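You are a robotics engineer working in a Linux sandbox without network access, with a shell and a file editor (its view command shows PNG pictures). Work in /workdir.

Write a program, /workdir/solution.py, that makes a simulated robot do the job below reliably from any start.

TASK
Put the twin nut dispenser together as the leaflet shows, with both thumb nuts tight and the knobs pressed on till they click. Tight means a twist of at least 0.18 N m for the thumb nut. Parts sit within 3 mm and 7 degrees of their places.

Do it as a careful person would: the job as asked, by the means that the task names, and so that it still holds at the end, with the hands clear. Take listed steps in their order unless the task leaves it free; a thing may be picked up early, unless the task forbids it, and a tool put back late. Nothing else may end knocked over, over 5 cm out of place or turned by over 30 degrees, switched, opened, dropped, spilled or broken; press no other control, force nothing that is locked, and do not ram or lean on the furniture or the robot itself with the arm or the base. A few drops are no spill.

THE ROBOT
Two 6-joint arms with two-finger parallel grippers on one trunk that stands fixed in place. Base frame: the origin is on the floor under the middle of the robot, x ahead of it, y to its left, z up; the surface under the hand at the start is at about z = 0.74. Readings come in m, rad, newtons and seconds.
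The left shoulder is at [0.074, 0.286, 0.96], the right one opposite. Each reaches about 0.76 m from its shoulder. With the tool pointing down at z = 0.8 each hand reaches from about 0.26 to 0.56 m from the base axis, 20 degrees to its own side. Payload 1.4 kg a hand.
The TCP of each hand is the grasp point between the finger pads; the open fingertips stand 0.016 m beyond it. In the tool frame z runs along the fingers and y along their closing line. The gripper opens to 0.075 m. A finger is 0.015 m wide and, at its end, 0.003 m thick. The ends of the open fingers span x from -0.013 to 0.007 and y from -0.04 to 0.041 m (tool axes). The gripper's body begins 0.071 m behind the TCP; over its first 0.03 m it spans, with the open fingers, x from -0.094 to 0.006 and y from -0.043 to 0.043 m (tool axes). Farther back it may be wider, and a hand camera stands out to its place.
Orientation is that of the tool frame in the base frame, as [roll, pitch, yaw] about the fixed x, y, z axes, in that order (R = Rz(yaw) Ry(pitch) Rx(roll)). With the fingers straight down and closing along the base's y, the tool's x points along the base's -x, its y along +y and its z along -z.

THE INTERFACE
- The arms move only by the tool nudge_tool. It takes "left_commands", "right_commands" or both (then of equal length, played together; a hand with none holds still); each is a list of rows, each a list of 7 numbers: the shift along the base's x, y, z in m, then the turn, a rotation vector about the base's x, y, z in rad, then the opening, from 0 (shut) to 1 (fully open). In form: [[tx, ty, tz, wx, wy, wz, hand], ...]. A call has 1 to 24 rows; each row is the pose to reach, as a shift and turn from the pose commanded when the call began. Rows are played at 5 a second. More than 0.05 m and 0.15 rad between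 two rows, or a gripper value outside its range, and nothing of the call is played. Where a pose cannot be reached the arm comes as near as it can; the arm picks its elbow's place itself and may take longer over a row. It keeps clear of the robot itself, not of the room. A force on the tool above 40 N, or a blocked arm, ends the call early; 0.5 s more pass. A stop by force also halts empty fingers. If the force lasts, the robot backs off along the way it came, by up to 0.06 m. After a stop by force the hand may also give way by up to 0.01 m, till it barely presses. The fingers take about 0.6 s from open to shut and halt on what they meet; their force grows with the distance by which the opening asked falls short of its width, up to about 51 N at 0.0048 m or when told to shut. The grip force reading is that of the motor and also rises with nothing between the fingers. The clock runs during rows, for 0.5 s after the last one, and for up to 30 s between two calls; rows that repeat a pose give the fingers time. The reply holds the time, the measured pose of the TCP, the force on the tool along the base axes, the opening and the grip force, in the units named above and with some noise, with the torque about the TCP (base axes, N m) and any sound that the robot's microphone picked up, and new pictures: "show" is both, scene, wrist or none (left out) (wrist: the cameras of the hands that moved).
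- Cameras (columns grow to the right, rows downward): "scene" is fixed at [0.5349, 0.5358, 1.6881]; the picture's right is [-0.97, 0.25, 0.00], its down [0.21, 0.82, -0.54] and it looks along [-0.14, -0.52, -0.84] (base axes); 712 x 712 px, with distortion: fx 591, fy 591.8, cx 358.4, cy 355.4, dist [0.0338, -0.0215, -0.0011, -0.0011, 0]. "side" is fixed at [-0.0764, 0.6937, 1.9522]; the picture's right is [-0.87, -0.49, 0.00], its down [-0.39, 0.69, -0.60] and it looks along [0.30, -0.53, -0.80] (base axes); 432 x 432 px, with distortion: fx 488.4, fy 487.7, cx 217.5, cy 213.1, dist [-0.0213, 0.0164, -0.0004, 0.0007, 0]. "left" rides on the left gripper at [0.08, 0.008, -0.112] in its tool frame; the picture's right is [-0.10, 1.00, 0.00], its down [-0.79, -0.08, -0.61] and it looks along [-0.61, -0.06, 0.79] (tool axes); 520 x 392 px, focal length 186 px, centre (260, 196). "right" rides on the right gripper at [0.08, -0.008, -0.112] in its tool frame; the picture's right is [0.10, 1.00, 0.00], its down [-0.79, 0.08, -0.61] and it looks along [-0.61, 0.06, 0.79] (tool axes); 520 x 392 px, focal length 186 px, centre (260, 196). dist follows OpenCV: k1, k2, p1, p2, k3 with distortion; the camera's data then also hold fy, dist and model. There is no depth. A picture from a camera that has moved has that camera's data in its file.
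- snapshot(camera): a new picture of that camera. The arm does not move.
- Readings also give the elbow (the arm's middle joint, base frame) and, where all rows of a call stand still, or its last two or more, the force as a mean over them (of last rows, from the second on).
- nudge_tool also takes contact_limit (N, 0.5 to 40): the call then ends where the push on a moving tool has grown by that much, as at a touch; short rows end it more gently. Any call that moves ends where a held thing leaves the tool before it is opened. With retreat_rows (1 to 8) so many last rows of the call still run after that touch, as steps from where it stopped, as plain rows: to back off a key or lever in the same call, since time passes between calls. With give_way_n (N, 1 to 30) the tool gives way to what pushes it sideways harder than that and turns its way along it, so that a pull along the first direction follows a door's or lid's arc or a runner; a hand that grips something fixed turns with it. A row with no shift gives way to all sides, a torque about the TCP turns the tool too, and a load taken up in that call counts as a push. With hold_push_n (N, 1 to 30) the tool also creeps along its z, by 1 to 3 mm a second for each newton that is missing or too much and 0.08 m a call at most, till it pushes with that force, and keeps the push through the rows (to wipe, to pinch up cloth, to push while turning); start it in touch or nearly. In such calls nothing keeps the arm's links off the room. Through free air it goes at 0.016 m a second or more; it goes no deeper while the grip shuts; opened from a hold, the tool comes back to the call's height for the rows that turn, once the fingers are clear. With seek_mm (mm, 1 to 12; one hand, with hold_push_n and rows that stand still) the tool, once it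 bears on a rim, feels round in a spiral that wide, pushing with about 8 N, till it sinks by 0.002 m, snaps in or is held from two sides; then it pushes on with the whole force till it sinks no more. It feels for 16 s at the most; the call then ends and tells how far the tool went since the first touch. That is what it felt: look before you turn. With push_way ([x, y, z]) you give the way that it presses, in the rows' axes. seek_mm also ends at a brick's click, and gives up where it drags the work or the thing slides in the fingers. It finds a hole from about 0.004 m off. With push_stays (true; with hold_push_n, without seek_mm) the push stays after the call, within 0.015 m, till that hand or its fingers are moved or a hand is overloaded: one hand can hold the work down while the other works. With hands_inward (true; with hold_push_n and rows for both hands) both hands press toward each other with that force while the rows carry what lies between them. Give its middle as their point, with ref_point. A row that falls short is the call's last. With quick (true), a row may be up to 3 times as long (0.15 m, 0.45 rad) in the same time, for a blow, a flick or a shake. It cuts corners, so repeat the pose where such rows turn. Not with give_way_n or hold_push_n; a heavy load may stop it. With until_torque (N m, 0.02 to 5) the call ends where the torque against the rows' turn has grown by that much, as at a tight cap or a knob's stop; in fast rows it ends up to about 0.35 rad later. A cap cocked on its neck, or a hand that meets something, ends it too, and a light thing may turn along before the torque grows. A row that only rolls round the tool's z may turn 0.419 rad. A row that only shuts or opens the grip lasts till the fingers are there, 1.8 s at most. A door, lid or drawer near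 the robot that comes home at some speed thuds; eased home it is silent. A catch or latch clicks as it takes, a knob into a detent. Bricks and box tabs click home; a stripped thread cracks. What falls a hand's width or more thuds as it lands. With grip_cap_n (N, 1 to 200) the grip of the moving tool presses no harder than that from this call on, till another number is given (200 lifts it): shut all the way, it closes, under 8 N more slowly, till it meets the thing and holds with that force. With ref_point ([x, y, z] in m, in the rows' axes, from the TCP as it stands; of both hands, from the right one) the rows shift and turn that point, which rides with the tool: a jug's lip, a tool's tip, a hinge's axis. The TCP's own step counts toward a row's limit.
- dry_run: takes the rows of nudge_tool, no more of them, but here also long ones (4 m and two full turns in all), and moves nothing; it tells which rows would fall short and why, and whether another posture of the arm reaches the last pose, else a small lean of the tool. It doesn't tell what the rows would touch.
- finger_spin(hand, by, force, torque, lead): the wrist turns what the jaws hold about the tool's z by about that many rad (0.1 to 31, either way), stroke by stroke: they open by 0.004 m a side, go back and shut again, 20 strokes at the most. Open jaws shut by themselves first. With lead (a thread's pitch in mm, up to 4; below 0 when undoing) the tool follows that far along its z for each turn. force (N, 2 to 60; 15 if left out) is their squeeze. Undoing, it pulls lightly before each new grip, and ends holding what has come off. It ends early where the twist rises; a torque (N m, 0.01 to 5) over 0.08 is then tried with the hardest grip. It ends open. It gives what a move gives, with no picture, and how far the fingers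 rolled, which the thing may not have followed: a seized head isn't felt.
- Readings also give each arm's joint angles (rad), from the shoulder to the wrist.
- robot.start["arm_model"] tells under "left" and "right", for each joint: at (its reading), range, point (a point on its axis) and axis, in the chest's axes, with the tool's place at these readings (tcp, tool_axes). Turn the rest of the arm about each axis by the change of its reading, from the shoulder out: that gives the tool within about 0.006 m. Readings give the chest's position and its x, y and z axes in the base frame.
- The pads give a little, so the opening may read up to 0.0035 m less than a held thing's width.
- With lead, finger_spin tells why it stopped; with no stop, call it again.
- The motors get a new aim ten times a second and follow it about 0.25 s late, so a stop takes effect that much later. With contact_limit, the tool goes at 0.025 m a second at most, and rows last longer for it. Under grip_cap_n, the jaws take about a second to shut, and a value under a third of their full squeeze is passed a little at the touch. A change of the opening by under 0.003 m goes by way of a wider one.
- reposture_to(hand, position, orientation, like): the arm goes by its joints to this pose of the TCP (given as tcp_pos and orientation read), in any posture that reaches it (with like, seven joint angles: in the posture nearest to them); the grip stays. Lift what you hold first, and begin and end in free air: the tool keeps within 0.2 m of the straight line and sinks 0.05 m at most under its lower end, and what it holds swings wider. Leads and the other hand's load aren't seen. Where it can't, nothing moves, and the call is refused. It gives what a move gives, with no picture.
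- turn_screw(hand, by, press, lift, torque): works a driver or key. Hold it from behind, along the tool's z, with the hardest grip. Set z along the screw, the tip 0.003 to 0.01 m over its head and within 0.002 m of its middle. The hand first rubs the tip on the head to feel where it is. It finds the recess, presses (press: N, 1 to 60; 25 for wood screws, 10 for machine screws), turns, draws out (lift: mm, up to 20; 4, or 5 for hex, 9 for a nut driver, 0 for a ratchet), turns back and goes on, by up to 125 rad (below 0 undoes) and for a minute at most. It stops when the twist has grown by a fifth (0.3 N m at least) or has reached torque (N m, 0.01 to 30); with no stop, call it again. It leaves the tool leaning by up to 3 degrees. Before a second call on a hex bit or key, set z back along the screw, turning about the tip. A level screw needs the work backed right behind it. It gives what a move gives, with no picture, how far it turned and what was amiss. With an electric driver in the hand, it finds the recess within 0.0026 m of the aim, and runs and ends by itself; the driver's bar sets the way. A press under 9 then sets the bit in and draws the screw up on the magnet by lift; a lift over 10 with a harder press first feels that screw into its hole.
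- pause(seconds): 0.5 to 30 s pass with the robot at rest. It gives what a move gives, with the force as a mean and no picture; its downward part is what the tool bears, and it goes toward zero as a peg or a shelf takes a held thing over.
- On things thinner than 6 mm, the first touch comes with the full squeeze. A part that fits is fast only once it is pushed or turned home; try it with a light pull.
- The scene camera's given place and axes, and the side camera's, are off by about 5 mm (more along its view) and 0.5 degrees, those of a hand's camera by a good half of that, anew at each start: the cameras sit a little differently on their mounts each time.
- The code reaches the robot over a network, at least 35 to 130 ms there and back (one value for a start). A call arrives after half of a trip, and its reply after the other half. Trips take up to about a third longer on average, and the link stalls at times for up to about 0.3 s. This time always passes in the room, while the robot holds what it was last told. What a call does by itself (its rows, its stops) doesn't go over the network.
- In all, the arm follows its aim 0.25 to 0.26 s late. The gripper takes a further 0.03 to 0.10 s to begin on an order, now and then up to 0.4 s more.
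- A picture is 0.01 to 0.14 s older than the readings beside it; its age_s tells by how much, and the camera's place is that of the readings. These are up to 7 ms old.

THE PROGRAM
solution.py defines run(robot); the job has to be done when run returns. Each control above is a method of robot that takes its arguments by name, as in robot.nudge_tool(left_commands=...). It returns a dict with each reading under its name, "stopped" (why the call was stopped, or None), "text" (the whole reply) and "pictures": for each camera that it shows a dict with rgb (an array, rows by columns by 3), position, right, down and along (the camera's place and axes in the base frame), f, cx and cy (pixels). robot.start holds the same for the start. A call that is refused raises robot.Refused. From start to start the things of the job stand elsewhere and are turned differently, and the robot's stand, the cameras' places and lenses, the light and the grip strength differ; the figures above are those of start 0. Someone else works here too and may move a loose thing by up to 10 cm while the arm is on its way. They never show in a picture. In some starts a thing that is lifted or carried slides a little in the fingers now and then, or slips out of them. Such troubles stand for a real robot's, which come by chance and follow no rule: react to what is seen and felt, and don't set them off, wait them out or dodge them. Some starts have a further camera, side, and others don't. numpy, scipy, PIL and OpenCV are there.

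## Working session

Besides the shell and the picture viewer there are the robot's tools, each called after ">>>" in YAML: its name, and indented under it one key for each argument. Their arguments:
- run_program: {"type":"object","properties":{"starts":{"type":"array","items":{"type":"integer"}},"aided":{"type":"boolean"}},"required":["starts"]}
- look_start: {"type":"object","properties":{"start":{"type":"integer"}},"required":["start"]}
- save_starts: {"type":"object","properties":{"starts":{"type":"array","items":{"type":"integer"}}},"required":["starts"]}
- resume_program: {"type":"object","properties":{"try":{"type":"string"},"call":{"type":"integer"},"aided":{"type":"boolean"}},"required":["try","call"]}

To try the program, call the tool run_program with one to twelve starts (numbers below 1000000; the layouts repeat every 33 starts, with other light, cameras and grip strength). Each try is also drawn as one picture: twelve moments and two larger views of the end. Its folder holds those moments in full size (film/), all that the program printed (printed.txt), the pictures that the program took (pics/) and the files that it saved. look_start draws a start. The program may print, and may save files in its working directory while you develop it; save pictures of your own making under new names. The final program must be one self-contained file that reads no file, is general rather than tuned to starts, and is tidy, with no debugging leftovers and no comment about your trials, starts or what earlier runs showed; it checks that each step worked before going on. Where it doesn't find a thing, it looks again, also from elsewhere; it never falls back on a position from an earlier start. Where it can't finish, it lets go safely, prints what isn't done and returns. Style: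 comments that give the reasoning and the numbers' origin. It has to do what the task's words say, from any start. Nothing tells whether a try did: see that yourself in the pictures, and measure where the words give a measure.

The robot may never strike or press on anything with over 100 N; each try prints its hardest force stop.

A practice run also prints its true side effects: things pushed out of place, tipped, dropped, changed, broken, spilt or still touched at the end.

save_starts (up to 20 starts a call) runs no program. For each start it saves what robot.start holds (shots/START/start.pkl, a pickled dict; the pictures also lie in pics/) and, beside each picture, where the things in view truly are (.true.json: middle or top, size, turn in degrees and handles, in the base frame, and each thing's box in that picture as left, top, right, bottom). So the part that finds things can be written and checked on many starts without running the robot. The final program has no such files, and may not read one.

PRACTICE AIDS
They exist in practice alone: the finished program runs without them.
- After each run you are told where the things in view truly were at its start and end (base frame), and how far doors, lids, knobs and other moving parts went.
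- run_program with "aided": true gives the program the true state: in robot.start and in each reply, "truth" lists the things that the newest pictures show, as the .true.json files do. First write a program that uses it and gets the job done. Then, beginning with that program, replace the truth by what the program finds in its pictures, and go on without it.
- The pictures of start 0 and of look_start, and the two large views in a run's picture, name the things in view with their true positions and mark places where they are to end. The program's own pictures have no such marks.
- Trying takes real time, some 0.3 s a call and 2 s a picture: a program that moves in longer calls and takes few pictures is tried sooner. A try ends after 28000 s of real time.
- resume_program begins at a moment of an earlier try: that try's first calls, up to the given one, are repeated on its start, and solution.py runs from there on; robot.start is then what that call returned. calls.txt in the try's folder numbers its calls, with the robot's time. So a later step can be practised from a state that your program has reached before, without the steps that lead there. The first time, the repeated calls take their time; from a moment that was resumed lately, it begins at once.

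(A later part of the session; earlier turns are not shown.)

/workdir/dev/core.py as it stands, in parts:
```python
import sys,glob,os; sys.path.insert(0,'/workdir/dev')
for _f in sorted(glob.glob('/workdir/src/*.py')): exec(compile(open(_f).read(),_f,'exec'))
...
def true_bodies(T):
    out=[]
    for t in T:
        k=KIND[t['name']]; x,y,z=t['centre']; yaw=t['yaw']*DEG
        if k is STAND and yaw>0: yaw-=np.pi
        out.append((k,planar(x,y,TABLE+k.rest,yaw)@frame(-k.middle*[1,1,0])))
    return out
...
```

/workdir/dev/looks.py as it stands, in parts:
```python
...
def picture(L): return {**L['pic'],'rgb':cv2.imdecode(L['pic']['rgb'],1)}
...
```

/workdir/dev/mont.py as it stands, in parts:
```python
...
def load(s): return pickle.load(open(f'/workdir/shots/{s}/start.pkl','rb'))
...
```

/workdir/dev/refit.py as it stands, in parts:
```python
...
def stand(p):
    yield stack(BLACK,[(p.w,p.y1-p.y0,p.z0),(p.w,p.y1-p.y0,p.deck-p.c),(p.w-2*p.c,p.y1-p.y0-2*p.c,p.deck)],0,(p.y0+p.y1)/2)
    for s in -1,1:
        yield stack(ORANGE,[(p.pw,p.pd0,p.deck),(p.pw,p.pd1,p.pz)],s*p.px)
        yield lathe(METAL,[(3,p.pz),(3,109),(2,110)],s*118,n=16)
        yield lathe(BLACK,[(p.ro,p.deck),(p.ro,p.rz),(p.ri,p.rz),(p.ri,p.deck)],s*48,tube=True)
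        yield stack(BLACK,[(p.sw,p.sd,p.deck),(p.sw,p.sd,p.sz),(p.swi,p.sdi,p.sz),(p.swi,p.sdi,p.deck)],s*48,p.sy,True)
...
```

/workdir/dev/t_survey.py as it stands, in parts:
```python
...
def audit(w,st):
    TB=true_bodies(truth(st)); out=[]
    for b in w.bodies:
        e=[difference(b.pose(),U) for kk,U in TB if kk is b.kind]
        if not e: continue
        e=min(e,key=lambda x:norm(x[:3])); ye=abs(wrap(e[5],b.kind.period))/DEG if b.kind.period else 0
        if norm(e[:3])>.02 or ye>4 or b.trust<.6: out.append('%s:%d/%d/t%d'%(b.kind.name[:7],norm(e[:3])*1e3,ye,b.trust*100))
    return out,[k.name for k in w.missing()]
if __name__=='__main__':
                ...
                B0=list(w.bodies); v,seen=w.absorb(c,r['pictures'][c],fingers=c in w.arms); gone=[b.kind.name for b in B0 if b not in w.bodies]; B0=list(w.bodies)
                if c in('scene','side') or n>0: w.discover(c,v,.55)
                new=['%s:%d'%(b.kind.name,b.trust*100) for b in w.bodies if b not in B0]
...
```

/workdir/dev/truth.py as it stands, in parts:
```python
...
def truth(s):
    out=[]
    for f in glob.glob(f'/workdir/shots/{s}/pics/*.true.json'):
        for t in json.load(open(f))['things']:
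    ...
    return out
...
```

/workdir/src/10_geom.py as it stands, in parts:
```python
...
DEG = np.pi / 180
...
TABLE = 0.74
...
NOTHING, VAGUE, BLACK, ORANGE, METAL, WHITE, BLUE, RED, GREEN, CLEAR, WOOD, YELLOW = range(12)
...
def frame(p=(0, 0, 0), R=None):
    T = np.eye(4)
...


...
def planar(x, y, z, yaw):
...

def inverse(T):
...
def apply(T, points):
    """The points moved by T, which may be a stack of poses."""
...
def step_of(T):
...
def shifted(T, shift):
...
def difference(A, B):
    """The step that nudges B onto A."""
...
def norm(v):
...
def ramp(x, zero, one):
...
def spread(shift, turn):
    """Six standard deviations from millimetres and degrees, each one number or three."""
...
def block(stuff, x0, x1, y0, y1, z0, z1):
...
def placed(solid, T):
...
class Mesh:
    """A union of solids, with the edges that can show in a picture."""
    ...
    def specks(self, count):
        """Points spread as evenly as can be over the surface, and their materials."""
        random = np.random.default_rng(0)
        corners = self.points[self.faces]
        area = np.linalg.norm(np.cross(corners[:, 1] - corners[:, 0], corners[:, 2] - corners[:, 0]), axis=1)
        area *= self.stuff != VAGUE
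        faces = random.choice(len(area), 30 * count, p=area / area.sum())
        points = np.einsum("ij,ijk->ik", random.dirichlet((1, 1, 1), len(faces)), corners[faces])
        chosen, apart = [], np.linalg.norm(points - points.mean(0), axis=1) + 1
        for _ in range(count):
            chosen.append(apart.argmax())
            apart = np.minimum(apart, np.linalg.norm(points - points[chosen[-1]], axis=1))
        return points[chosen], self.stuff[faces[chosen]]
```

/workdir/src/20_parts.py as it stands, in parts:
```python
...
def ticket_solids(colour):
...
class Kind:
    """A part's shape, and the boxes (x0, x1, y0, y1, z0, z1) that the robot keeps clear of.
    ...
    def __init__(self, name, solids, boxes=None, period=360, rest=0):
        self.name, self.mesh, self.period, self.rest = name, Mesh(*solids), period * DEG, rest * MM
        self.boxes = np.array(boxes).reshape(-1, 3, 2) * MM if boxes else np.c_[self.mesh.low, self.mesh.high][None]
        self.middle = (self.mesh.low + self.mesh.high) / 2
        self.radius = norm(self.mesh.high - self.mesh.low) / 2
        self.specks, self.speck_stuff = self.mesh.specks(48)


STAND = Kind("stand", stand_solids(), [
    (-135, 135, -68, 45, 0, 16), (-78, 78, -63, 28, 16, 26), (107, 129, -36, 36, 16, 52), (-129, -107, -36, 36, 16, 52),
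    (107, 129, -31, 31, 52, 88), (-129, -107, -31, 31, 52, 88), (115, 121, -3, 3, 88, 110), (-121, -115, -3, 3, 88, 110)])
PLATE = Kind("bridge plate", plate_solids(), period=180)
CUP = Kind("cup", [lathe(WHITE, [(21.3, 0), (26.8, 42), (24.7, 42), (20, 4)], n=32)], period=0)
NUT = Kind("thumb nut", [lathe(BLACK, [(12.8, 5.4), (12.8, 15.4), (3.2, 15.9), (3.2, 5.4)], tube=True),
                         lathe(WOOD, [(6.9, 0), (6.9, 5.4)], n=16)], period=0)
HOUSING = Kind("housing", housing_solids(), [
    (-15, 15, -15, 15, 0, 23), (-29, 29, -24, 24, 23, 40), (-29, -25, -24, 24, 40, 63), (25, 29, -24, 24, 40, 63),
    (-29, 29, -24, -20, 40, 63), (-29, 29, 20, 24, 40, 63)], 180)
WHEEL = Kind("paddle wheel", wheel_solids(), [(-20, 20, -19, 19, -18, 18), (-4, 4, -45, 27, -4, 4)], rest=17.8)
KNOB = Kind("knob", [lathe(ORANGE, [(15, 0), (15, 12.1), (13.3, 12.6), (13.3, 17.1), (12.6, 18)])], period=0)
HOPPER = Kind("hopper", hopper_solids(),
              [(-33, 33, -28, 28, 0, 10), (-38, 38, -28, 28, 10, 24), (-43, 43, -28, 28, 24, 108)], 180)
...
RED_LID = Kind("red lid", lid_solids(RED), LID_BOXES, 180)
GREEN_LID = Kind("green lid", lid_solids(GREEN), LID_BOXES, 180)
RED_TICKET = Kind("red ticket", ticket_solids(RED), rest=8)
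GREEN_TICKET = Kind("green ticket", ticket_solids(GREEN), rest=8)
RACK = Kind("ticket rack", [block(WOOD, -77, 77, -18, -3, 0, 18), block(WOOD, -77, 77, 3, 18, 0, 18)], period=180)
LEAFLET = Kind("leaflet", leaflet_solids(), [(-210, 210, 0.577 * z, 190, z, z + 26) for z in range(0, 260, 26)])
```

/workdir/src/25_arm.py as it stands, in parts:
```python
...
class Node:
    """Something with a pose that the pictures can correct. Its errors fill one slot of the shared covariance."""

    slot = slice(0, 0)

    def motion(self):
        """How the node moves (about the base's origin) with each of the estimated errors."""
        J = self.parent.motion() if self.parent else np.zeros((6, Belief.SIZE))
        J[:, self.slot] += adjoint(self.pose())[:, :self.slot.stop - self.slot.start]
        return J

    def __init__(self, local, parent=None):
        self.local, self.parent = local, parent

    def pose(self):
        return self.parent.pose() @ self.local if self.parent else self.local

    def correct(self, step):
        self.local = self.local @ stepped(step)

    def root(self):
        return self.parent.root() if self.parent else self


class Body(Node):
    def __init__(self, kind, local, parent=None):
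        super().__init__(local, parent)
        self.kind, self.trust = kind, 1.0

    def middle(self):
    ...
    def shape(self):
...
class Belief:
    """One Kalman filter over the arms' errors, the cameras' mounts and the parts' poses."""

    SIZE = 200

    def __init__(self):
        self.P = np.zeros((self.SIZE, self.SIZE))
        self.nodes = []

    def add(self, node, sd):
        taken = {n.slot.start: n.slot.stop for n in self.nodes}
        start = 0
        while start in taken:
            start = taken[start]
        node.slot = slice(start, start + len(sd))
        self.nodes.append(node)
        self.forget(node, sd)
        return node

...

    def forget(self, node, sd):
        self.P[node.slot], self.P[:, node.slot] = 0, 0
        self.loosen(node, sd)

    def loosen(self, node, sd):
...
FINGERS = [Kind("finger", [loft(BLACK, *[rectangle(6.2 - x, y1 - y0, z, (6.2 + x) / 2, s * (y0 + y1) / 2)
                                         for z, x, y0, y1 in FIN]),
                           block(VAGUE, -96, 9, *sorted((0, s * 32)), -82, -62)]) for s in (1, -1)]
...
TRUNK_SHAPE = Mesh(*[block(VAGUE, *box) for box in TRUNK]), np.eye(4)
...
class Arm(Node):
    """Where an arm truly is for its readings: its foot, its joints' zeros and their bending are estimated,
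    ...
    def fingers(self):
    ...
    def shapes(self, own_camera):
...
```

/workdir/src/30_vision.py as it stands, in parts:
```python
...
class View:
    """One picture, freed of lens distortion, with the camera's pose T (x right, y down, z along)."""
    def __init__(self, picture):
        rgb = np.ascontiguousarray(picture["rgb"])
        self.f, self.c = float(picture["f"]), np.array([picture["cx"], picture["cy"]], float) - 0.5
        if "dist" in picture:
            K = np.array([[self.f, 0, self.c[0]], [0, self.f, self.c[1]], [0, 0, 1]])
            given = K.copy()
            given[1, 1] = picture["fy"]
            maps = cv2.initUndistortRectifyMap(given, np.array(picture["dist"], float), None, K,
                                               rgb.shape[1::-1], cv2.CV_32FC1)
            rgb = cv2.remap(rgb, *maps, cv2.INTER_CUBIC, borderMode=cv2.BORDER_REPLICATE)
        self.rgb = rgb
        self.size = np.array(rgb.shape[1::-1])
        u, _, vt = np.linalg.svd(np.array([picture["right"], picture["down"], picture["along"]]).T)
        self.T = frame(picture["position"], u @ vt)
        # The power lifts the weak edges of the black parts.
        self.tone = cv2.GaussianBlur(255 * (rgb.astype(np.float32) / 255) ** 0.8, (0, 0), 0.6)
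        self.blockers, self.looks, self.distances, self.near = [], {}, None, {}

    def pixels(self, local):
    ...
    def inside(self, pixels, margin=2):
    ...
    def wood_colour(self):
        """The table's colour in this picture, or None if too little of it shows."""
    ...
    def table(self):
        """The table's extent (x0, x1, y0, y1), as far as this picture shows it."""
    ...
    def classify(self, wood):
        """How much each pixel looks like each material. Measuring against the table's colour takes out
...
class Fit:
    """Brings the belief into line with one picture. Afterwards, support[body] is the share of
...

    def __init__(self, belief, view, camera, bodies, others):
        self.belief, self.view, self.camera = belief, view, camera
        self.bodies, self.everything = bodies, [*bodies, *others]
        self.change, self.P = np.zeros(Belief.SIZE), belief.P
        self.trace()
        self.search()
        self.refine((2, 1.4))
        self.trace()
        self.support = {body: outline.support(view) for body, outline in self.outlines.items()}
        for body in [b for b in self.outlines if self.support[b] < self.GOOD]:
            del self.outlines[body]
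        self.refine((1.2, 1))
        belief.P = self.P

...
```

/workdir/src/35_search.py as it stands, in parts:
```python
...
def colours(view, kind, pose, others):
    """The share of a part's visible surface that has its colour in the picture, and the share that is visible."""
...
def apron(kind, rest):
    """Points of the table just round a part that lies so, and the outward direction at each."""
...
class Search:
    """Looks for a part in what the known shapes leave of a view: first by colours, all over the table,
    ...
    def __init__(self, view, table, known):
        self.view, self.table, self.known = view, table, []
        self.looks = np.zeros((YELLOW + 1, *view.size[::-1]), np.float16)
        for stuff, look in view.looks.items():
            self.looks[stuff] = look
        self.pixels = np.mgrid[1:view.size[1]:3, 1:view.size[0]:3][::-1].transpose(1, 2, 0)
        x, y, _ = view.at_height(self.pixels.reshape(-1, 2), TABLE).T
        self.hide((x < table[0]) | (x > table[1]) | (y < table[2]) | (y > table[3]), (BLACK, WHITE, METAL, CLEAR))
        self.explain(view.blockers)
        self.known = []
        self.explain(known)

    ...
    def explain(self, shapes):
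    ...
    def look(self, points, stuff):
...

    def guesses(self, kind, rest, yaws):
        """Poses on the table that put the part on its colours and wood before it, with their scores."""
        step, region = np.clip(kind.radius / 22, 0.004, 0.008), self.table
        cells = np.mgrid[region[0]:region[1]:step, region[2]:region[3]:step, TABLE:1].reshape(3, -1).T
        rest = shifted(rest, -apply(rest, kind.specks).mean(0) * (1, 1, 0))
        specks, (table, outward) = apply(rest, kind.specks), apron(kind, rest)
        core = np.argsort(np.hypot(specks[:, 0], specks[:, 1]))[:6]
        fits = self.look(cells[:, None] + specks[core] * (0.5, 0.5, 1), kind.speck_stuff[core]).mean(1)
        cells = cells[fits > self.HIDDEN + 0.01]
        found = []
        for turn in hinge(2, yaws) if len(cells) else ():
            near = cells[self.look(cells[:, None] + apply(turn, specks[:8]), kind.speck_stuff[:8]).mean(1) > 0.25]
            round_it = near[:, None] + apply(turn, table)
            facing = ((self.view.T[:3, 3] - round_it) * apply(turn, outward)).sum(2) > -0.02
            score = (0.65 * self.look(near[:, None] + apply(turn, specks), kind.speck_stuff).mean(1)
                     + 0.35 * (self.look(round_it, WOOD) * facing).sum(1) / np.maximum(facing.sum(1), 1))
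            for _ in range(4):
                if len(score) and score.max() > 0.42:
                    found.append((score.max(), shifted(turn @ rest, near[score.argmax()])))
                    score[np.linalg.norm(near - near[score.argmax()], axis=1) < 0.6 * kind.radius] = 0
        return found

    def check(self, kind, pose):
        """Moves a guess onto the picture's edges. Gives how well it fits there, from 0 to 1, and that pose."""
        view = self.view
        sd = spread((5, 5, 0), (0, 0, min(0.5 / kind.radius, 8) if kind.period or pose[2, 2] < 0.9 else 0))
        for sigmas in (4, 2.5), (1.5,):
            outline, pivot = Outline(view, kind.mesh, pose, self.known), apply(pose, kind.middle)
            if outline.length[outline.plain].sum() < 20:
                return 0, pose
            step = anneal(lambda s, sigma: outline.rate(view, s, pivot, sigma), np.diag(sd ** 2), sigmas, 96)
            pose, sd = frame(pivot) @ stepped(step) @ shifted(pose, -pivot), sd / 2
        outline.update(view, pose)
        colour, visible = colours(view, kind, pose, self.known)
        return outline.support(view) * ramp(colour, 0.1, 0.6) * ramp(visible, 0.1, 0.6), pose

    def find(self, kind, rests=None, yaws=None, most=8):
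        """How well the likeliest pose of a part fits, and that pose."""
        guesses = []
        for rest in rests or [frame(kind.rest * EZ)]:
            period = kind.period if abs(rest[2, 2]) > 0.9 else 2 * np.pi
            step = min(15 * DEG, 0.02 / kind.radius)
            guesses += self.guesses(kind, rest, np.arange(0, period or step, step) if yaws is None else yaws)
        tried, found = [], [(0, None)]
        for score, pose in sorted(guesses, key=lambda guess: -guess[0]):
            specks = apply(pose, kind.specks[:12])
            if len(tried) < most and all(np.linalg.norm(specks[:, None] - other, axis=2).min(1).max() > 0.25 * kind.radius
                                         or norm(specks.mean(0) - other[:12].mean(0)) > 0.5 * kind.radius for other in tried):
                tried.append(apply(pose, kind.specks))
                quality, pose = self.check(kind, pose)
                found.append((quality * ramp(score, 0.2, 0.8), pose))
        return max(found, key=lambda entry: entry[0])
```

```bash
cd /workdir; python - <<'EOF'
s=open('src/20_parts.py').read()
s=s.replace('''        self.name, self.mesh, self.period, self.rest = name, Mesh(*solids), period * DEG, rest * MM
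''','''        self.name, self.solids, self.period, self.rest = name, list(solids), period * DEG, rest * MM
        self.mesh = Mesh(*self.solids)
''')
s=s.replace("ticket_solids(RED), rest=8)","ticket_solids(RED))").replace("ticket_solids(GREEN), rest=8)","ticket_solids(GREEN))")
s=s.replace("block(WOOD, -77, 77, 3, 18, 0, 18)], period=180)","block(WOOD, -77, 77, 3, 18, 0, 18)])")
open('src/20_parts.py','w').write(s)

s=open('src/25_arm.py').read()
s=s.replace('''    def __init__(self, kind, local, parent=None):
        super().__init__(local, parent)
        self.kind, self.trust = kind, 1.0
''','''    """A thing on the table. trust tells how well the latest pictures bore it out; at 0 its place is not known."""

    def __init__(self, kind, local, parent=None):
        super().__init__(local, parent)
        self.kind, self.trust = kind, 0.0
''')
a=s.index('    def add(self, node, sd)'); b=s.index('    def forget')
s=s[:a]+'''    def add(self, node, sd):
        start = self.nodes[-1].slot.stop if self.nodes else 0
        node.slot = slice(start, start + len(sd))
        self.nodes.append(node)
        self.loosen(node, sd)
        return node

'''+s[b:]
s=s.replace("SIZE = 200","SIZE = 2 * 21 + 6 * (4 + 20)").replace('''    slot = slice(0, 0)
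''','''    slot, trust = slice(0, 0), 1.0
''')
open('src/25_arm.py','w').write(s)

s=open('src/35_search.py').read()
s=s.replace("def guesses(self, kind, rest, yaws):","def guesses(self, kind, rest, yaws, region):").replace("step, region = np.clip(kind.radius / 22, 0.004, 0.008), self.table","step = np.clip(kind.radius / 22, 0.004, 0.007)")
s=s.replace("def find(self, kind, rests","def find(self, kind, region, rests").replace("if yaws is None else yaws)","if yaws is None else yaws, region)")
s=s.replace("self.view, self.table, self.known = view, table, []","self.view, self.known = view, []")
open('src/35_search.py','w').write(s)
EOF
cat > src/40_world.py <<'EOF'


# ------------------------------------------------------------------ the robot's picture of the room

# Large things first: what they explain of a picture is not mistaken for a smaller one.
KIT = [STAND, LEAFLET, PLATE, RED_LID, GREEN_LID, HOUSING, HOUSING, WHEEL, WHEEL, HOPPER, HOPPER, RACK, CUP, CUP,
       KNOB, KNOB, NUT, NUT]
# These face the robot, to within so many degrees.
FACING = {LEAFLET: 0, STAND: 49, RACK: 49}
# These are modelled only well enough to keep clear of them.
SCENERY = LEAFLET, RACK


class World:
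    LOST = 0.22

    def __init__(self, start):
        self.belief = Belief()
        self.arms = {name: self.belief.add(Arm(name, start), Arm.PRIOR) for name in ("left", "right")}
        for arm in self.arms.values():
            self.drift(arm, np.inf)
        self.cameras, self.woods, self.table = {}, {}, None
        self.kit = [self.belief.add(Body(kind, np.eye(4)), np.zeros(6)) for kind in KIT]
        self.stand, self.rack = self.of(STAND)[0], self.of(RACK)[0]
        for kind, x in (GREEN_TICKET, -43), (RED_TICKET, 43):
            self.kit.append(self.belief.add(Body(kind, at(x, 0, 8), self.rack), spread((3, 1, 0.3), (2, 0.2, 1.5))))

    @property
    def bodies(self):
        """Those whose place is known."""
        return [body for body in self.kit if body.root().trust]

    def of(self, kind):
        return [body for body in self.kit if body.kind is kind]

    def missing(self):
        return [body for body in self.kit if not body.parent and not body.trust]

    def drift(self, arm, way):
        """After the tool has gone this way (m), less is known of its wobble."""
        kept = np.exp(-way / 0.15)
        slot = slice(arm.slot.start + 15, arm.slot.stop)
        P = self.belief.P
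        P[slot] *= kept
        P[:, slot] *= kept
        P[slot, slot] += np.diag(Arm.WOBBLE ** 2 * (1 - kept ** 2))
        arm.errors[15:] *= kept

    def read(self, reply):
        for arm in self.arms.values():
            before = arm.told
            arm.read(reply)
            step = difference(arm.told, before)
            self.drift(arm, norm(step[:3]) + 0.2 * norm(step[3:]))

    def view(self, name, picture):
        view, arm = View(picture), self.arms.get(name)
        if name not in self.cameras:
            # How far the cameras sit from their told places is given with the robot's description.
            mount = Node(inverse(arm.told) @ view.T, arm) if arm else Node(view.T)
            self.cameras[name] = self.belief.add(mount, spread(2.7, 0.3) if arm else spread((5, 5, 9), 0.5))
        view.camera = self.cameras[name]
        view.T = view.camera.pose()
        view.blockers = [TRUNK_SHAPE] + [shape for other in self.arms.values() for shape in other.shapes(other is arm)]
        wood = view.wood_colour()
        if wood is not None:
            self.woods[name] = wood
        view.classify(self.woods.get(name, np.array([165, 153, 122])))
        return view

    def absorb(self, name, picture, fingers=False):
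        """Fits the bodies to a picture. Gives the view, and how well it bears out each body that it should show."""
        view = self.view(name, picture)
        shown = [body for body in self.bodies if self.in_view(view, body)]
        fitted, blockers = [body for body in shown if body.kind not in SCENERY], view.blockers
        if fingers:
            meshes = [kind.mesh for kind in FINGERS]
            view.blockers = [s for s in blockers if s[0] not in meshes or norm(s[1][:3, 3] - view.T[:3, 3]) > 0.17]
            fitted += self.arms[name].fingers()
        support = Fit(self.belief, view, fitted, [body for body in shown if body not in fitted]).support
        view.blockers, seen, weight = blockers, {}, {}
        for body in [body for body in shown if body in support]:
            colour, visible = colours(view, body.kind, body.pose(), [b.shape() for b in shown if b is not body])
            if visible > 0.25:
                seen[body], weight[body] = support[body] * ramp(colour, 0.1, 0.45), 0.6 * ramp(visible, 0.3, 0.8)
        # A picture that fits nothing may be at fault itself.
        if any(quality > Fit.GOOD and body.root() is not view.camera.root() for body, quality in seen.items()):
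            for body in seen:
                judged = self.rack if body.parent is self.rack else body
                if judged.trust and not judged.parent:
                    judged.trust += weight[body] * (seen[body] - judged.trust)
                    judged.trust *= judged.trust > self.LOST
        return view, seen

    @staticmethod
    def in_view(view, body):
        local = apply(inverse(view.T), body.middle())
        size = view.f * body.kind.radius / max(local[2], 0.02)
        return local[2] > -body.kind.radius and size > 6 and view.inside(view.pixels(local), -1.5 * size - 15)

    def with_load(self, body):
        """One shape for a body and all that it carries."""
        parts = [(b.kind, inverse(body.pose()) @ b.pose()) for b in self.kit if b.root() is body]
        if len(parts) == 1:
            return body.kind
        return Kind(body.kind.name, [placed(solid, frame(T[:3, 3] / MM, T[:3, :3])) for kind, T in parts for solid in kind.solids])

    def discover(self, view, least):
        """Places those of the missing bodies that fit the view at least so well."""
        if self.table is None:
            self.table = view.table()
        search, before = None, self.bodies
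        for body in self.missing():
            search = search or Search(view, self.table, [b.shape() for b in before])
            kind, region = self.with_load(body), self.table.copy()
            if self.stand.trust:
                # Farther along the table lies somebody else's work; the leaflet stands behind the stand.
                x, y = self.stand.pose()[:2, 3]
                region[2:] = np.clip(region[2:], y - 0.7, y + 0.7)
                if body.kind is LEAFLET:
                    region = np.array([x + 0.1, x + 0.32, y - 0.3, y + 0.3])
            elif body.kind is LEAFLET:
                continue
            limit = FACING.get(body.kind)
            yaws = None if limit is None else (np.arange(-limit, limit + 1, 7) - 90) * DEG
            quality, pose = (Search(view, [-9, 9, -9, 9], search.known) if kind is LEAFLET else search).find(kind, region, yaws=yaws)
            if quality > (0.3 if kind is LEAFLET else least):
                body.local, body.trust = pose, quality
                self.belief.forget(body, spread((12, 12, 0.2), (0.1, 0.1, 6 if kind.period else 0)))
                search.explain([(kind.mesh, pose)])
        Fit(self.belief, view, [b for b in self.bodies if b not in before and b.kind not in SCENERY],
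            before + [b for b in self.bodies if b.kind in SCENERY])
EOF
python - <<'EOF'
s=open('/workdir/src/30_vision.py').read()
s=s.replace("def __init__(self, belief, view, camera, bodies, others):\n        self.belief, self.view, self.camera = belief, view, camera","def __init__(self, belief, view, bodies, others):\n        self.belief, self.view, self.camera = belief, view, view.camera")
s=s.replace("self.blockers, self.looks, self.distances, self.near = [], {}, None, {}","self.camera, self.blockers, self.looks, self.distances, self.near = None, [], {}, None, {}")
open('/workdir/src/30_vision.py','w').write(s)
s=open('/workdir/src/35_search.py').read()
s=s.replace("min(0.5 / kind.radius, 8) if kind.period or pose[2, 2] < 0.9 else 0))","min(0.5 / kind.radius, 8) * (kind.period > 0 or pose[2, 2] < 0.9) * (kind is not LEAFLET)))")
open('/workdir/src/35_search.py','w').write(s)
s=open('/workdir/dev/core.py').read()
s=s.replace("planar(x,y,TABLE+k.rest,yaw)","planar(x,y,TABLE+k.rest+.008*('ticket' in k.name),yaw)")
open('/workdir/dev/core.py','w').write(s)
s=open('/workdir/dev/t_survey.py').read()
s=s.replace("w.discover(c,v,.55)","w.discover(v,.55)").replace("[k.name for k in w.missing()]","[b.kind.name for b in w.missing()]").replace("if norm(e[:3])>.02 or ye>4 or b.trust<.6:","if (norm(e[:3])>.02 and b.kind not in(NUT,KNOB)) or ye>4 or b.root().trust<.6:").replace("b.trust*100))\n    return","b.root().trust*100))\n    return")
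open('/workdir/dev/t_survey.py','w').write(s)
EOF
cd dev; cat > t_leaf3.py <<'EOF'
from t_survey import *
for st in map(int,sys.argv[1:]):
    d=load(st); w=World(d); v=w.view('scene',d['pictures']['scene']); t0=time.time(); w.discover(v,.55); T=w.of(LEAFLET)[0].pose(); TB=true_bodies(truth(st))
    t={k:U for k,U in TB}; 
    print(st,'%.1fs'%(time.time()-t0),(v.table()-T[[0,0,1,1],3])[[0,3]].round(3),(T-w.stand.pose())[:2,3].round(2),np.array([f_(U[1,3]-w.stand.pose()[1,3] for kk,U in TB) for f_ in(min,max)]).round(2),
      (step_of(inverse(t[GREEN_TICKET])@t[RED_TICKET])[:2]*1e3).round() if GREEN_TICKET in t and RED_TICKET in t else '',*audit(w,st))
EOF
python t_leaf3.py $(seq 0 32) > /tmp/a.txt & python t_survey.py 020_0 020_2 020_3 020_9 020_10 020_24; wait; cat /tmp/a.txt
```

```text
    1 left new ['cup:68'] gone []
020_0 21.6s [] []
020_2 14.6s [] []
    2 right new ['ticket rack:56', 'green ticket:0', 'red ticket:0'] gone []
020_3 29.1s [] []
    -1 side new ['red lid:92', 'paddle wheel:97'] gone []
    2 left new [] gone ['ticket rack', 'green ticket', 'red ticket']
    3 left new ['thumb nut:89'] gone []
    3 right new ['ticket rack:59', 'green ticket:0', 'red ticket:0'] gone []
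020_9 21.4s [] []
    2 right new ['ticket rack:84', 'green ticket:0', 'red ticket:0'] gone []
020_10 28.3s ['green l:19/20/t28', 'cup:342/0/t68'] []
    -1 side new ['thumb nut:90'] gone []
    1 left new ['housing:71'] gone []
    3 left new ['cup:58'] gone []
020_24 16.5s ['cup:362/0/t31', 'knob:642/0/t50'] []
0 8.4s [-0.398  0.522] [0.14 0.08] [-0.52  0.42] [86.  1.] [] ['cup']
1 8.8s [-0.41   0.533] [ 0.12 -0.01] [-0.49  0.35] [86.  0.] [] ['green lid', 'housing', 'paddle wheel', 'ticket rack', 'cup', 'thumb nut']
2 8.2s [-0.387  0.522] [0.11 0.04] [-0.52  0.4 ] [86. -0.] [] []
3 10.7s [-0.393  0.809] [ 0.15 -0.22] [-0.49  0.48] [86.  0.] [] ['ticket rack']
4 7.2s [-0.399  0.604] [0.14 0.  ] [-0.51  0.47] [87. -0.] ['cup:3/0/t55'] ['knob']
5 9.9s [-0.387  0.602] [0.15 0.  ] [-0.4   0.49] [86.  0.] [] ['knob']
6 7.8s [-0.389  0.608] [ 0.13 -0.01] [-0.51  0.48] [86.  1.] [] ['ticket rack', 'cup', 'thumb nut']
7 7.7s [-0.387  0.588] [0.13 0.05] [-0.47  0.48] [86.  0.] [] ['red lid', 'paddle wheel', 'ticket rack', 'cup', 'thumb nut']
8 7.2s [-0.398  0.556] [0.1  0.03] [-0.53  0.48] [87. -0.] ['paddle :11/4/t90', 'cup:171/0/t55'] ['bridge plate', 'red lid', 'housing', 'paddle wheel', 'hopper', 'knob', 'thumb nut']
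9 7.7s [-0.397  0.593] [0.13 0.01] [-0.46  0.48] [86.  0.] [] ['red lid', 'paddle wheel', 'thumb nut']
10 8.1s [-0.385  0.415] [0.15 0.18] [-0.51  0.48] [86.  0.] ['green l:22/21/t55', 'cup:345/0/t72'] ['ticket rack']
11 7.5s [-0.4    0.596] [0.14 0.06] [-0.47  0.53] [86.  1.] ['paddle :16/7/t70', 'thumb n:647/0/t55'] ['housing', 'hopper', 'ticket rack', 'cup', 'knob']
12 12.4s [0.325 0.675] [0. 0.] [-0.37  0.54] [86.  0.] ['bridge :334/2/t71', 'green l:27/0/t100', 'housing:24/0/t99', 'housing:21/0/t100', 'paddle :25/2/t77', 'hopper:27/0/t91', 'green t:25/0/t83', 'red tic:26/0/t83'] ['stand', 'leaflet', 'paddle wheel', 'cup', 'cup']
13 10.5s [0.25 0.71] [0. 0.] [-0.4   0.58] [86.  0.] ['bridge :480/20/t67', 'hopper:456/76/t69', 'thumb n:577/0/t56'] ['stand', 'leaflet', 'housing', 'paddle wheel']
14 10.6s [-0.388  0.604] [0.14 0.04] [-0.49  0.52] [86. -0.] [] ['cup', 'knob']
15 6.6s [-0.384  0.607] [ 0.15 -0.12] [-0.63  0.37] [86. -0.] [] ['knob']
16 7.3s [0.25 0.53] [0. 0.] [-0.58  0.35] [85.  1.] ['bridge :320/6/t67', 'housing:339/88/t61', 'cup:329/0/t70', 'cup:497/0/t71', 'green t:32/1/t70', 'red tic:33/1/t70'] ['stand', 'leaflet', 'red lid', 'housing', 'paddle wheel', 'thumb nut', 'thumb nut']
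17 8.2s [0.3   0.645] [0. 0.] [-0.42  0.55] [86. -0.] [] ['stand', 'leaflet', 'cup']
18 6.0s [-0.39   0.583] [ 0.11 -0.02] [-0.47  0.4 ] [86. -1.] [] ['bridge plate', 'housing', 'ticket rack', 'cup', 'cup', 'knob', 'thumb nut', 'thumb nut']
19 5.8s [-0.398  0.553] [0.12 0.08] [-0.42  0.46] [85. -1.] [] ['green lid', 'hopper', 'ticket rack']
20 5.7s [-0.387  0.623] [ 0.12 -0.06] [-0.53  0.42] [86.  1.] ['stand:3/0/t56'] ['bridge plate', 'red lid', 'housing', 'paddle wheel', 'ticket rack', 'cup']
21 6.5s [-0.388  0.569] [0.13 0.07] [-0.36  0.52] [86. -0.] ['paddle :10/4/t97'] ['housing', 'knob']
22 6.6s [-0.361  0.524] [0.09 0.09] [-0.51  0.53] [86.  0.] [] ['red lid', 'hopper']
23 7.2s [-0.373  0.79 ] [ 0.1  -0.19] [-0.51  0.4 ] [86. -0.] ['cup:343/0/t70'] ['housing', 'ticket rack']
24 6.6s [-0.398  0.542] [0.15 0.02] [-0.44  0.46] [86.  0.] ['green l:20/1/t100'] ['housing', 'cup', 'thumb nut']
25 8.4s [0.26 0.6 ] [0. 0.] [-0.4   0.52] [86. -0.] ['bridge :296/0/t76', 'hopper:319/0/t59'] ['stand', 'leaflet']
26 6.8s [-0.37   0.556] [0.13 0.04] [-0.56  0.49] [86.  0.] [] ['knob']
27 7.1s [-0.386  0.606] [0.08 0.  ] [-0.47  0.45] [86. -1.] ['green t:41/1/t59', 'red tic:40/1/t59'] ['knob']
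28 7.4s [-0.394  0.585] [0.16 0.02] [-0.47  0.52] [86. -0.] ['hopper:20/0/t88', 'green t:36/1/t74', 'red tic:36/1/t74'] []
29 7.1s [-0.398  0.39 ] [0.15 0.23] [-0.46  0.46] [85.  0.] ['hopper:234/19/t57'] ['green lid', 'ticket rack']
30 8.2s [0.3   0.565] [0. 0.] [-0.48  0.44] [86. -1.] ['green l:420/3/t72', 'hopper:267/32/t69', 'cup:296/0/t63'] ['stand', 'leaflet', 'red lid', 'housing', 'housing', 'paddle wheel', 'knob', 'thumb nut']
31 6.3s [-0.375  0.58 ] [0.08 0.03] [-0.46  0.47] [86.  0.] [] ['green lid', 'hopper', 'ticket rack', 'cup']
32 5.7s [-0.381  0.594] [0.11 0.06] [-0.46  0.52] [86. -0.] [] ['green lid', 'paddle wheel', 'hopper', 'ticket rack']
```

```bash
cd /workdir; python - <<'EOF'
s=open('src/20_parts.py').read()
s=s.replace("[block(WOOD, -77, 77, -18, -3, 0, 18), block(WOOD, -77, 77, 3, 18, 0, 18)]","[block(VAGUE, -77, 77, -18, -3, 0, 18), block(VAGUE, -77, 77, 3, 18, 0, 18)]")
open('src/20_parts.py','w').write(s)
s=open('src/10_geom.py').read()
s=s.replace("area *= self.stuff != VAGUE","area *= np.where(self.stuff == VAGUE, 1e-9, 1)")
open('src/10_geom.py','w').write(s)
s=open('src/35_search.py').read()
a=s.index("        cells = np.mgrid[region"); b=s.index("        found = []")
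s=s[:a]+'''        cells = np.mgrid[region[0]:region[1]:step, region[2]:region[3]:step, TABLE:1][..., 0].transpose(1, 2, 0)
        rest = shifted(rest, -apply(rest, kind.specks).mean(0) * (1, 1, 0))
        specks, (table, outward) = apply(rest, kind.specks), apron(kind, rest)
        coloured = self.look(cells + specks.mean(0), np.bincount(kind.speck_stuff).argmax()) > 0.5
        cells = cells[cv2.dilate(np.uint8(coloured), np.ones((2 * int(0.5 * kind.radius / step) + 1,) * 2)) > 0]
'''+s[b:]
s=s.replace("kind.speck_stuff[:8]).mean(1) > 0.25]","kind.speck_stuff[:8]).mean(1) > 0.3]")
open('src/35_search.py','w').write(s)
s=open('src/40_world.py').read()
a=s.index("        for body in self.missing():\n            search"); b=s.index("        Fit(self.belief, view, [b for")
s=s[:a]+'''        for body in self.missing():
            if body is not self.stand and not self.stand.trust:
                break
            search = search or Search(view, self.table, [b.shape() for b in before])
            kind, region, limit = self.with_load(body), self.table.copy(), FACING.get(body.kind)
            yaws = None if limit is None else (np.arange(-limit, limit + 1, 7) - 90) * DEG
            x, y = self.stand.pose()[:2, 3]
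            if kind is LEAFLET:
                # It stands behind the stand. Its white is that of the wall, so only the wood round it places it.
                quality, pose = Search(view, (-9, 9, -9, 9), search.known).find(
                    kind, (x + 0.06, x + 0.25, y - 0.25, y + 0.25), yaws=yaws, most=1)
            else:
                # Farther along the table lies somebody else's work.
                region[2:] = np.clip(region[2:], y - 0.7, y + 0.7) if self.stand.trust else region[2:]
                quality, pose = search.find(kind, region, yaws=yaws)
            if quality > least * (0.5 if body.kind in (STAND, LEAFLET) else 1):
                body.local, body.trust = pose, max(quality, 0.5)
                self.belief.forget(body, spread((12, 12, 0.2), (0.1, 0.1, 6 if kind.period else 0)))
                search.explain([(kind.mesh, pose)])
'''+s[b:]
open('src/40_world.py','w').write(s)
s=open('dev/core.py').read()
s=s.replace("import sys,glob,os;","import sys,glob,os; os.environ['OPENBLAS_NUM_THREADS']=os.environ['OMP_NUM_THREADS']='1'; import cv2; cv2.setNumThreads(1);")
open('dev/core.py','w').write(s)
s=open('dev/t_leaf3.py').read()
s=s.replace("(step_of(inverse(t[GREEN_TICKET])@t[RED_TICKET])[:2]*1e3).round() if GREEN_TICKET in t and RED_TICKET in t else '',","")
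open('dev/t_leaf3.py','w').write(s)
EOF
cd dev; python t_leaf3.py $(seq 0 32) > /tmp/a.txt & python t_survey.py 020_0 020_2 020_3 020_10 020_24 020_9; wait; cut -c1-170 /tmp/a.txt
```

```text
    1 left new ['cup:67'] gone []
    2 right new ['ticket rack:72', 'green ticket:0', 'red ticket:0'] gone []
020_0 10.5s [] []
    -1 side new ['ticket rack:63', 'green ticket:0', 'red ticket:0'] gone []
020_2 9.9s [] []
020_3 9.7s [] []
    2 right new ['ticket rack:71', 'green ticket:0', 'red ticket:0'] gone []
020_10 10.3s [] []
    -1 side new ['thumb nut:94'] gone []
    1 left new ['housing:65'] gone []
    3 left new ['cup:64'] gone []
020_24 12.7s ['cup:375/0/t47', 'knob:642/0/t50'] ['ticket rack']
    -1 side new ['red lid:96', 'paddle wheel:96'] gone []
    2 right new ['ticket rack:62', 'green ticket:0', 'red ticket:0'] gone []
    3 left new ['thumb nut:88'] gone []
020_9 11.2s [] []
0 4.0s [-0.398  0.522] [0.14 0.08] [-0.52  0.42] [] ['ticket rack', 'cup']
1 4.5s [-0.41   0.533] [ 0.12 -0.01] [-0.49  0.35] [] ['green lid', 'housing', 'paddle wheel', 'ticket rack', 'cup', 'thumb nut']
2 4.0s [-0.386  0.529] [0.11 0.03] [-0.52  0.4 ] [] ['ticket rack']
3 4.1s [-0.388  0.603] [ 0.15 -0.01] [-0.49  0.48] [] []
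4 4.1s [-0.399  0.641] [ 0.15 -0.03] [-0.51  0.47] [] ['knob']
5 3.5s [-0.386  0.605] [ 0.15 -0.  ] [-0.4   0.49] [] ['knob']
6 3.4s [-0.389  0.608] [ 0.13 -0.01] [-0.51  0.48] ['paddle :6/4/t74'] ['ticket rack', 'cup', 'thumb nut']
7 3.3s [-0.387  0.626] [0.13 0.01] [-0.47  0.48] ['thumb n:9/0/t58'] ['red lid', 'paddle wheel', 'cup']
8 2.6s [-0.398  0.556] [0.1  0.03] [-0.52  0.48] ['paddle :10/4/t90', 'cup:170/0/t55'] ['bridge plate', 'red lid', 'housing', 'paddle wheel', 'hopper', 'ticket rack', 'kn
9 4.2s [-0.396  0.593] [0.13 0.01] [-0.46  0.48] [] ['red lid', 'paddle wheel', 'ticket rack', 'thumb nut']
10 4.6s [-0.386  0.612] [ 0.15 -0.01] [-0.51  0.48] ['green l:9/4/t55'] ['ticket rack']
11 4.5s [-0.401  0.597] [0.14 0.06] [-0.47  0.53] ['paddle :16/7/t70', 'thumb n:647/0/t55'] ['housing', 'hopper', 'ticket rack', 'cup', 'knob']
12 0.6s [0.325 0.68 ] [0. 0.] [-0.37  0.54] [] ['stand', 'leaflet', 'bridge plate', 'red lid', 'green lid', 'housing', 'housing', 'paddle wheel', 'paddle wheel', 'hopper'
13 0.6s [0.25  0.705] [0. 0.] [-0.4   0.58] [] ['stand', 'leaflet', 'bridge plate', 'red lid', 'green lid', 'housing', 'housing', 'paddle wheel', 'paddle wheel', 'hopper'
14 3.8s [-0.388  0.604] [0.14 0.04] [-0.49  0.52] [] ['ticket rack', 'cup', 'knob']
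15 4.3s [-0.383  0.606] [ 0.15 -0.12] [-0.63  0.37] [] ['ticket rack', 'knob']
16 3.4s [-0.401  0.625] [0.15 0.03] [-0.44  0.48] ['stand:1/0/t50'] ['bridge plate', 'red lid', 'housing', 'housing', 'paddle wheel', 'ticket rack', 'cup', 'cup', 'thumb 
17 4.8s [-0.393  0.673] [ 0.12 -0.06] [-0.45  0.52] ['stand:16/9/t50'] ['ticket rack']
18 4.3s [-0.389  0.58 ] [ 0.11 -0.02] [-0.47  0.4 ] [] ['bridge plate', 'housing', 'cup', 'cup', 'knob', 'thumb nut', 'thumb nut']
19 4.3s [-0.398  0.553] [0.12 0.08] [-0.42  0.46] [] ['green lid', 'hopper']
20 4.3s [-0.386  0.647] [ 0.11 -0.07] [-0.53  0.42] ['stand:3/0/t56'] ['bridge plate', 'red lid', 'housing', 'paddle wheel', 'cup']
21 4.4s [-0.382  0.583] [0.12 0.06] [-0.36  0.52] ['paddle :10/4/t97', 'green t:6/1/t57', 'red tic:4/0/t57'] ['housing', 'knob']
22 4.4s [-0.361  0.527] [0.09 0.08] [-0.51  0.53] [] ['red lid', 'hopper', 'ticket rack']
23 3.9s [-0.374  0.583] [0.1  0.02] [-0.51  0.4 ] ['cup:3/0/t55'] ['housing']
24 4.0s [-0.398  0.543] [0.15 0.02] [-0.44  0.46] ['green l:20/1/t100'] ['housing', 'ticket rack', 'cup', 'thumb nut']
25 4.6s [-0.361  0.628] [ 0.11 -0.03] [-0.4   0.51] ['stand:18/5/t50'] ['bridge plate', 'hopper']
26 4.7s [-0.37   0.551] [0.13 0.04] [-0.56  0.49] [] ['ticket rack', 'knob']
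27 4.7s [-0.385  0.607] [0.08 0.  ] [-0.47  0.45] [] ['ticket rack', 'knob']
28 4.2s [-0.394  0.615] [ 0.16 -0.01] [-0.47  0.52] [] ['ticket rack']
29 4.3s [-0.388  0.558] [0.14 0.06] [-0.46  0.46] [] ['green lid', 'hopper', 'ticket rack']
30 3.6s [-0.396  0.573] [ 0.12 -0.  ] [-0.46  0.45] ['stand:26/1/t50'] ['red lid', 'housing', 'paddle wheel', 'hopper', 'ticket rack', 'cup', 'knob', 'thumb nut']
31 4.2s [-0.379  0.58 ] [0.08 0.03] [-0.45  0.47] ['hopper:10/0/t56'] ['green lid', 'ticket rack']
32 4.1s [-0.381  0.595] [0.11 0.06] [-0.46  0.52] [] ['green lid', 'paddle wheel', 'hopper', 'ticket rack']
```

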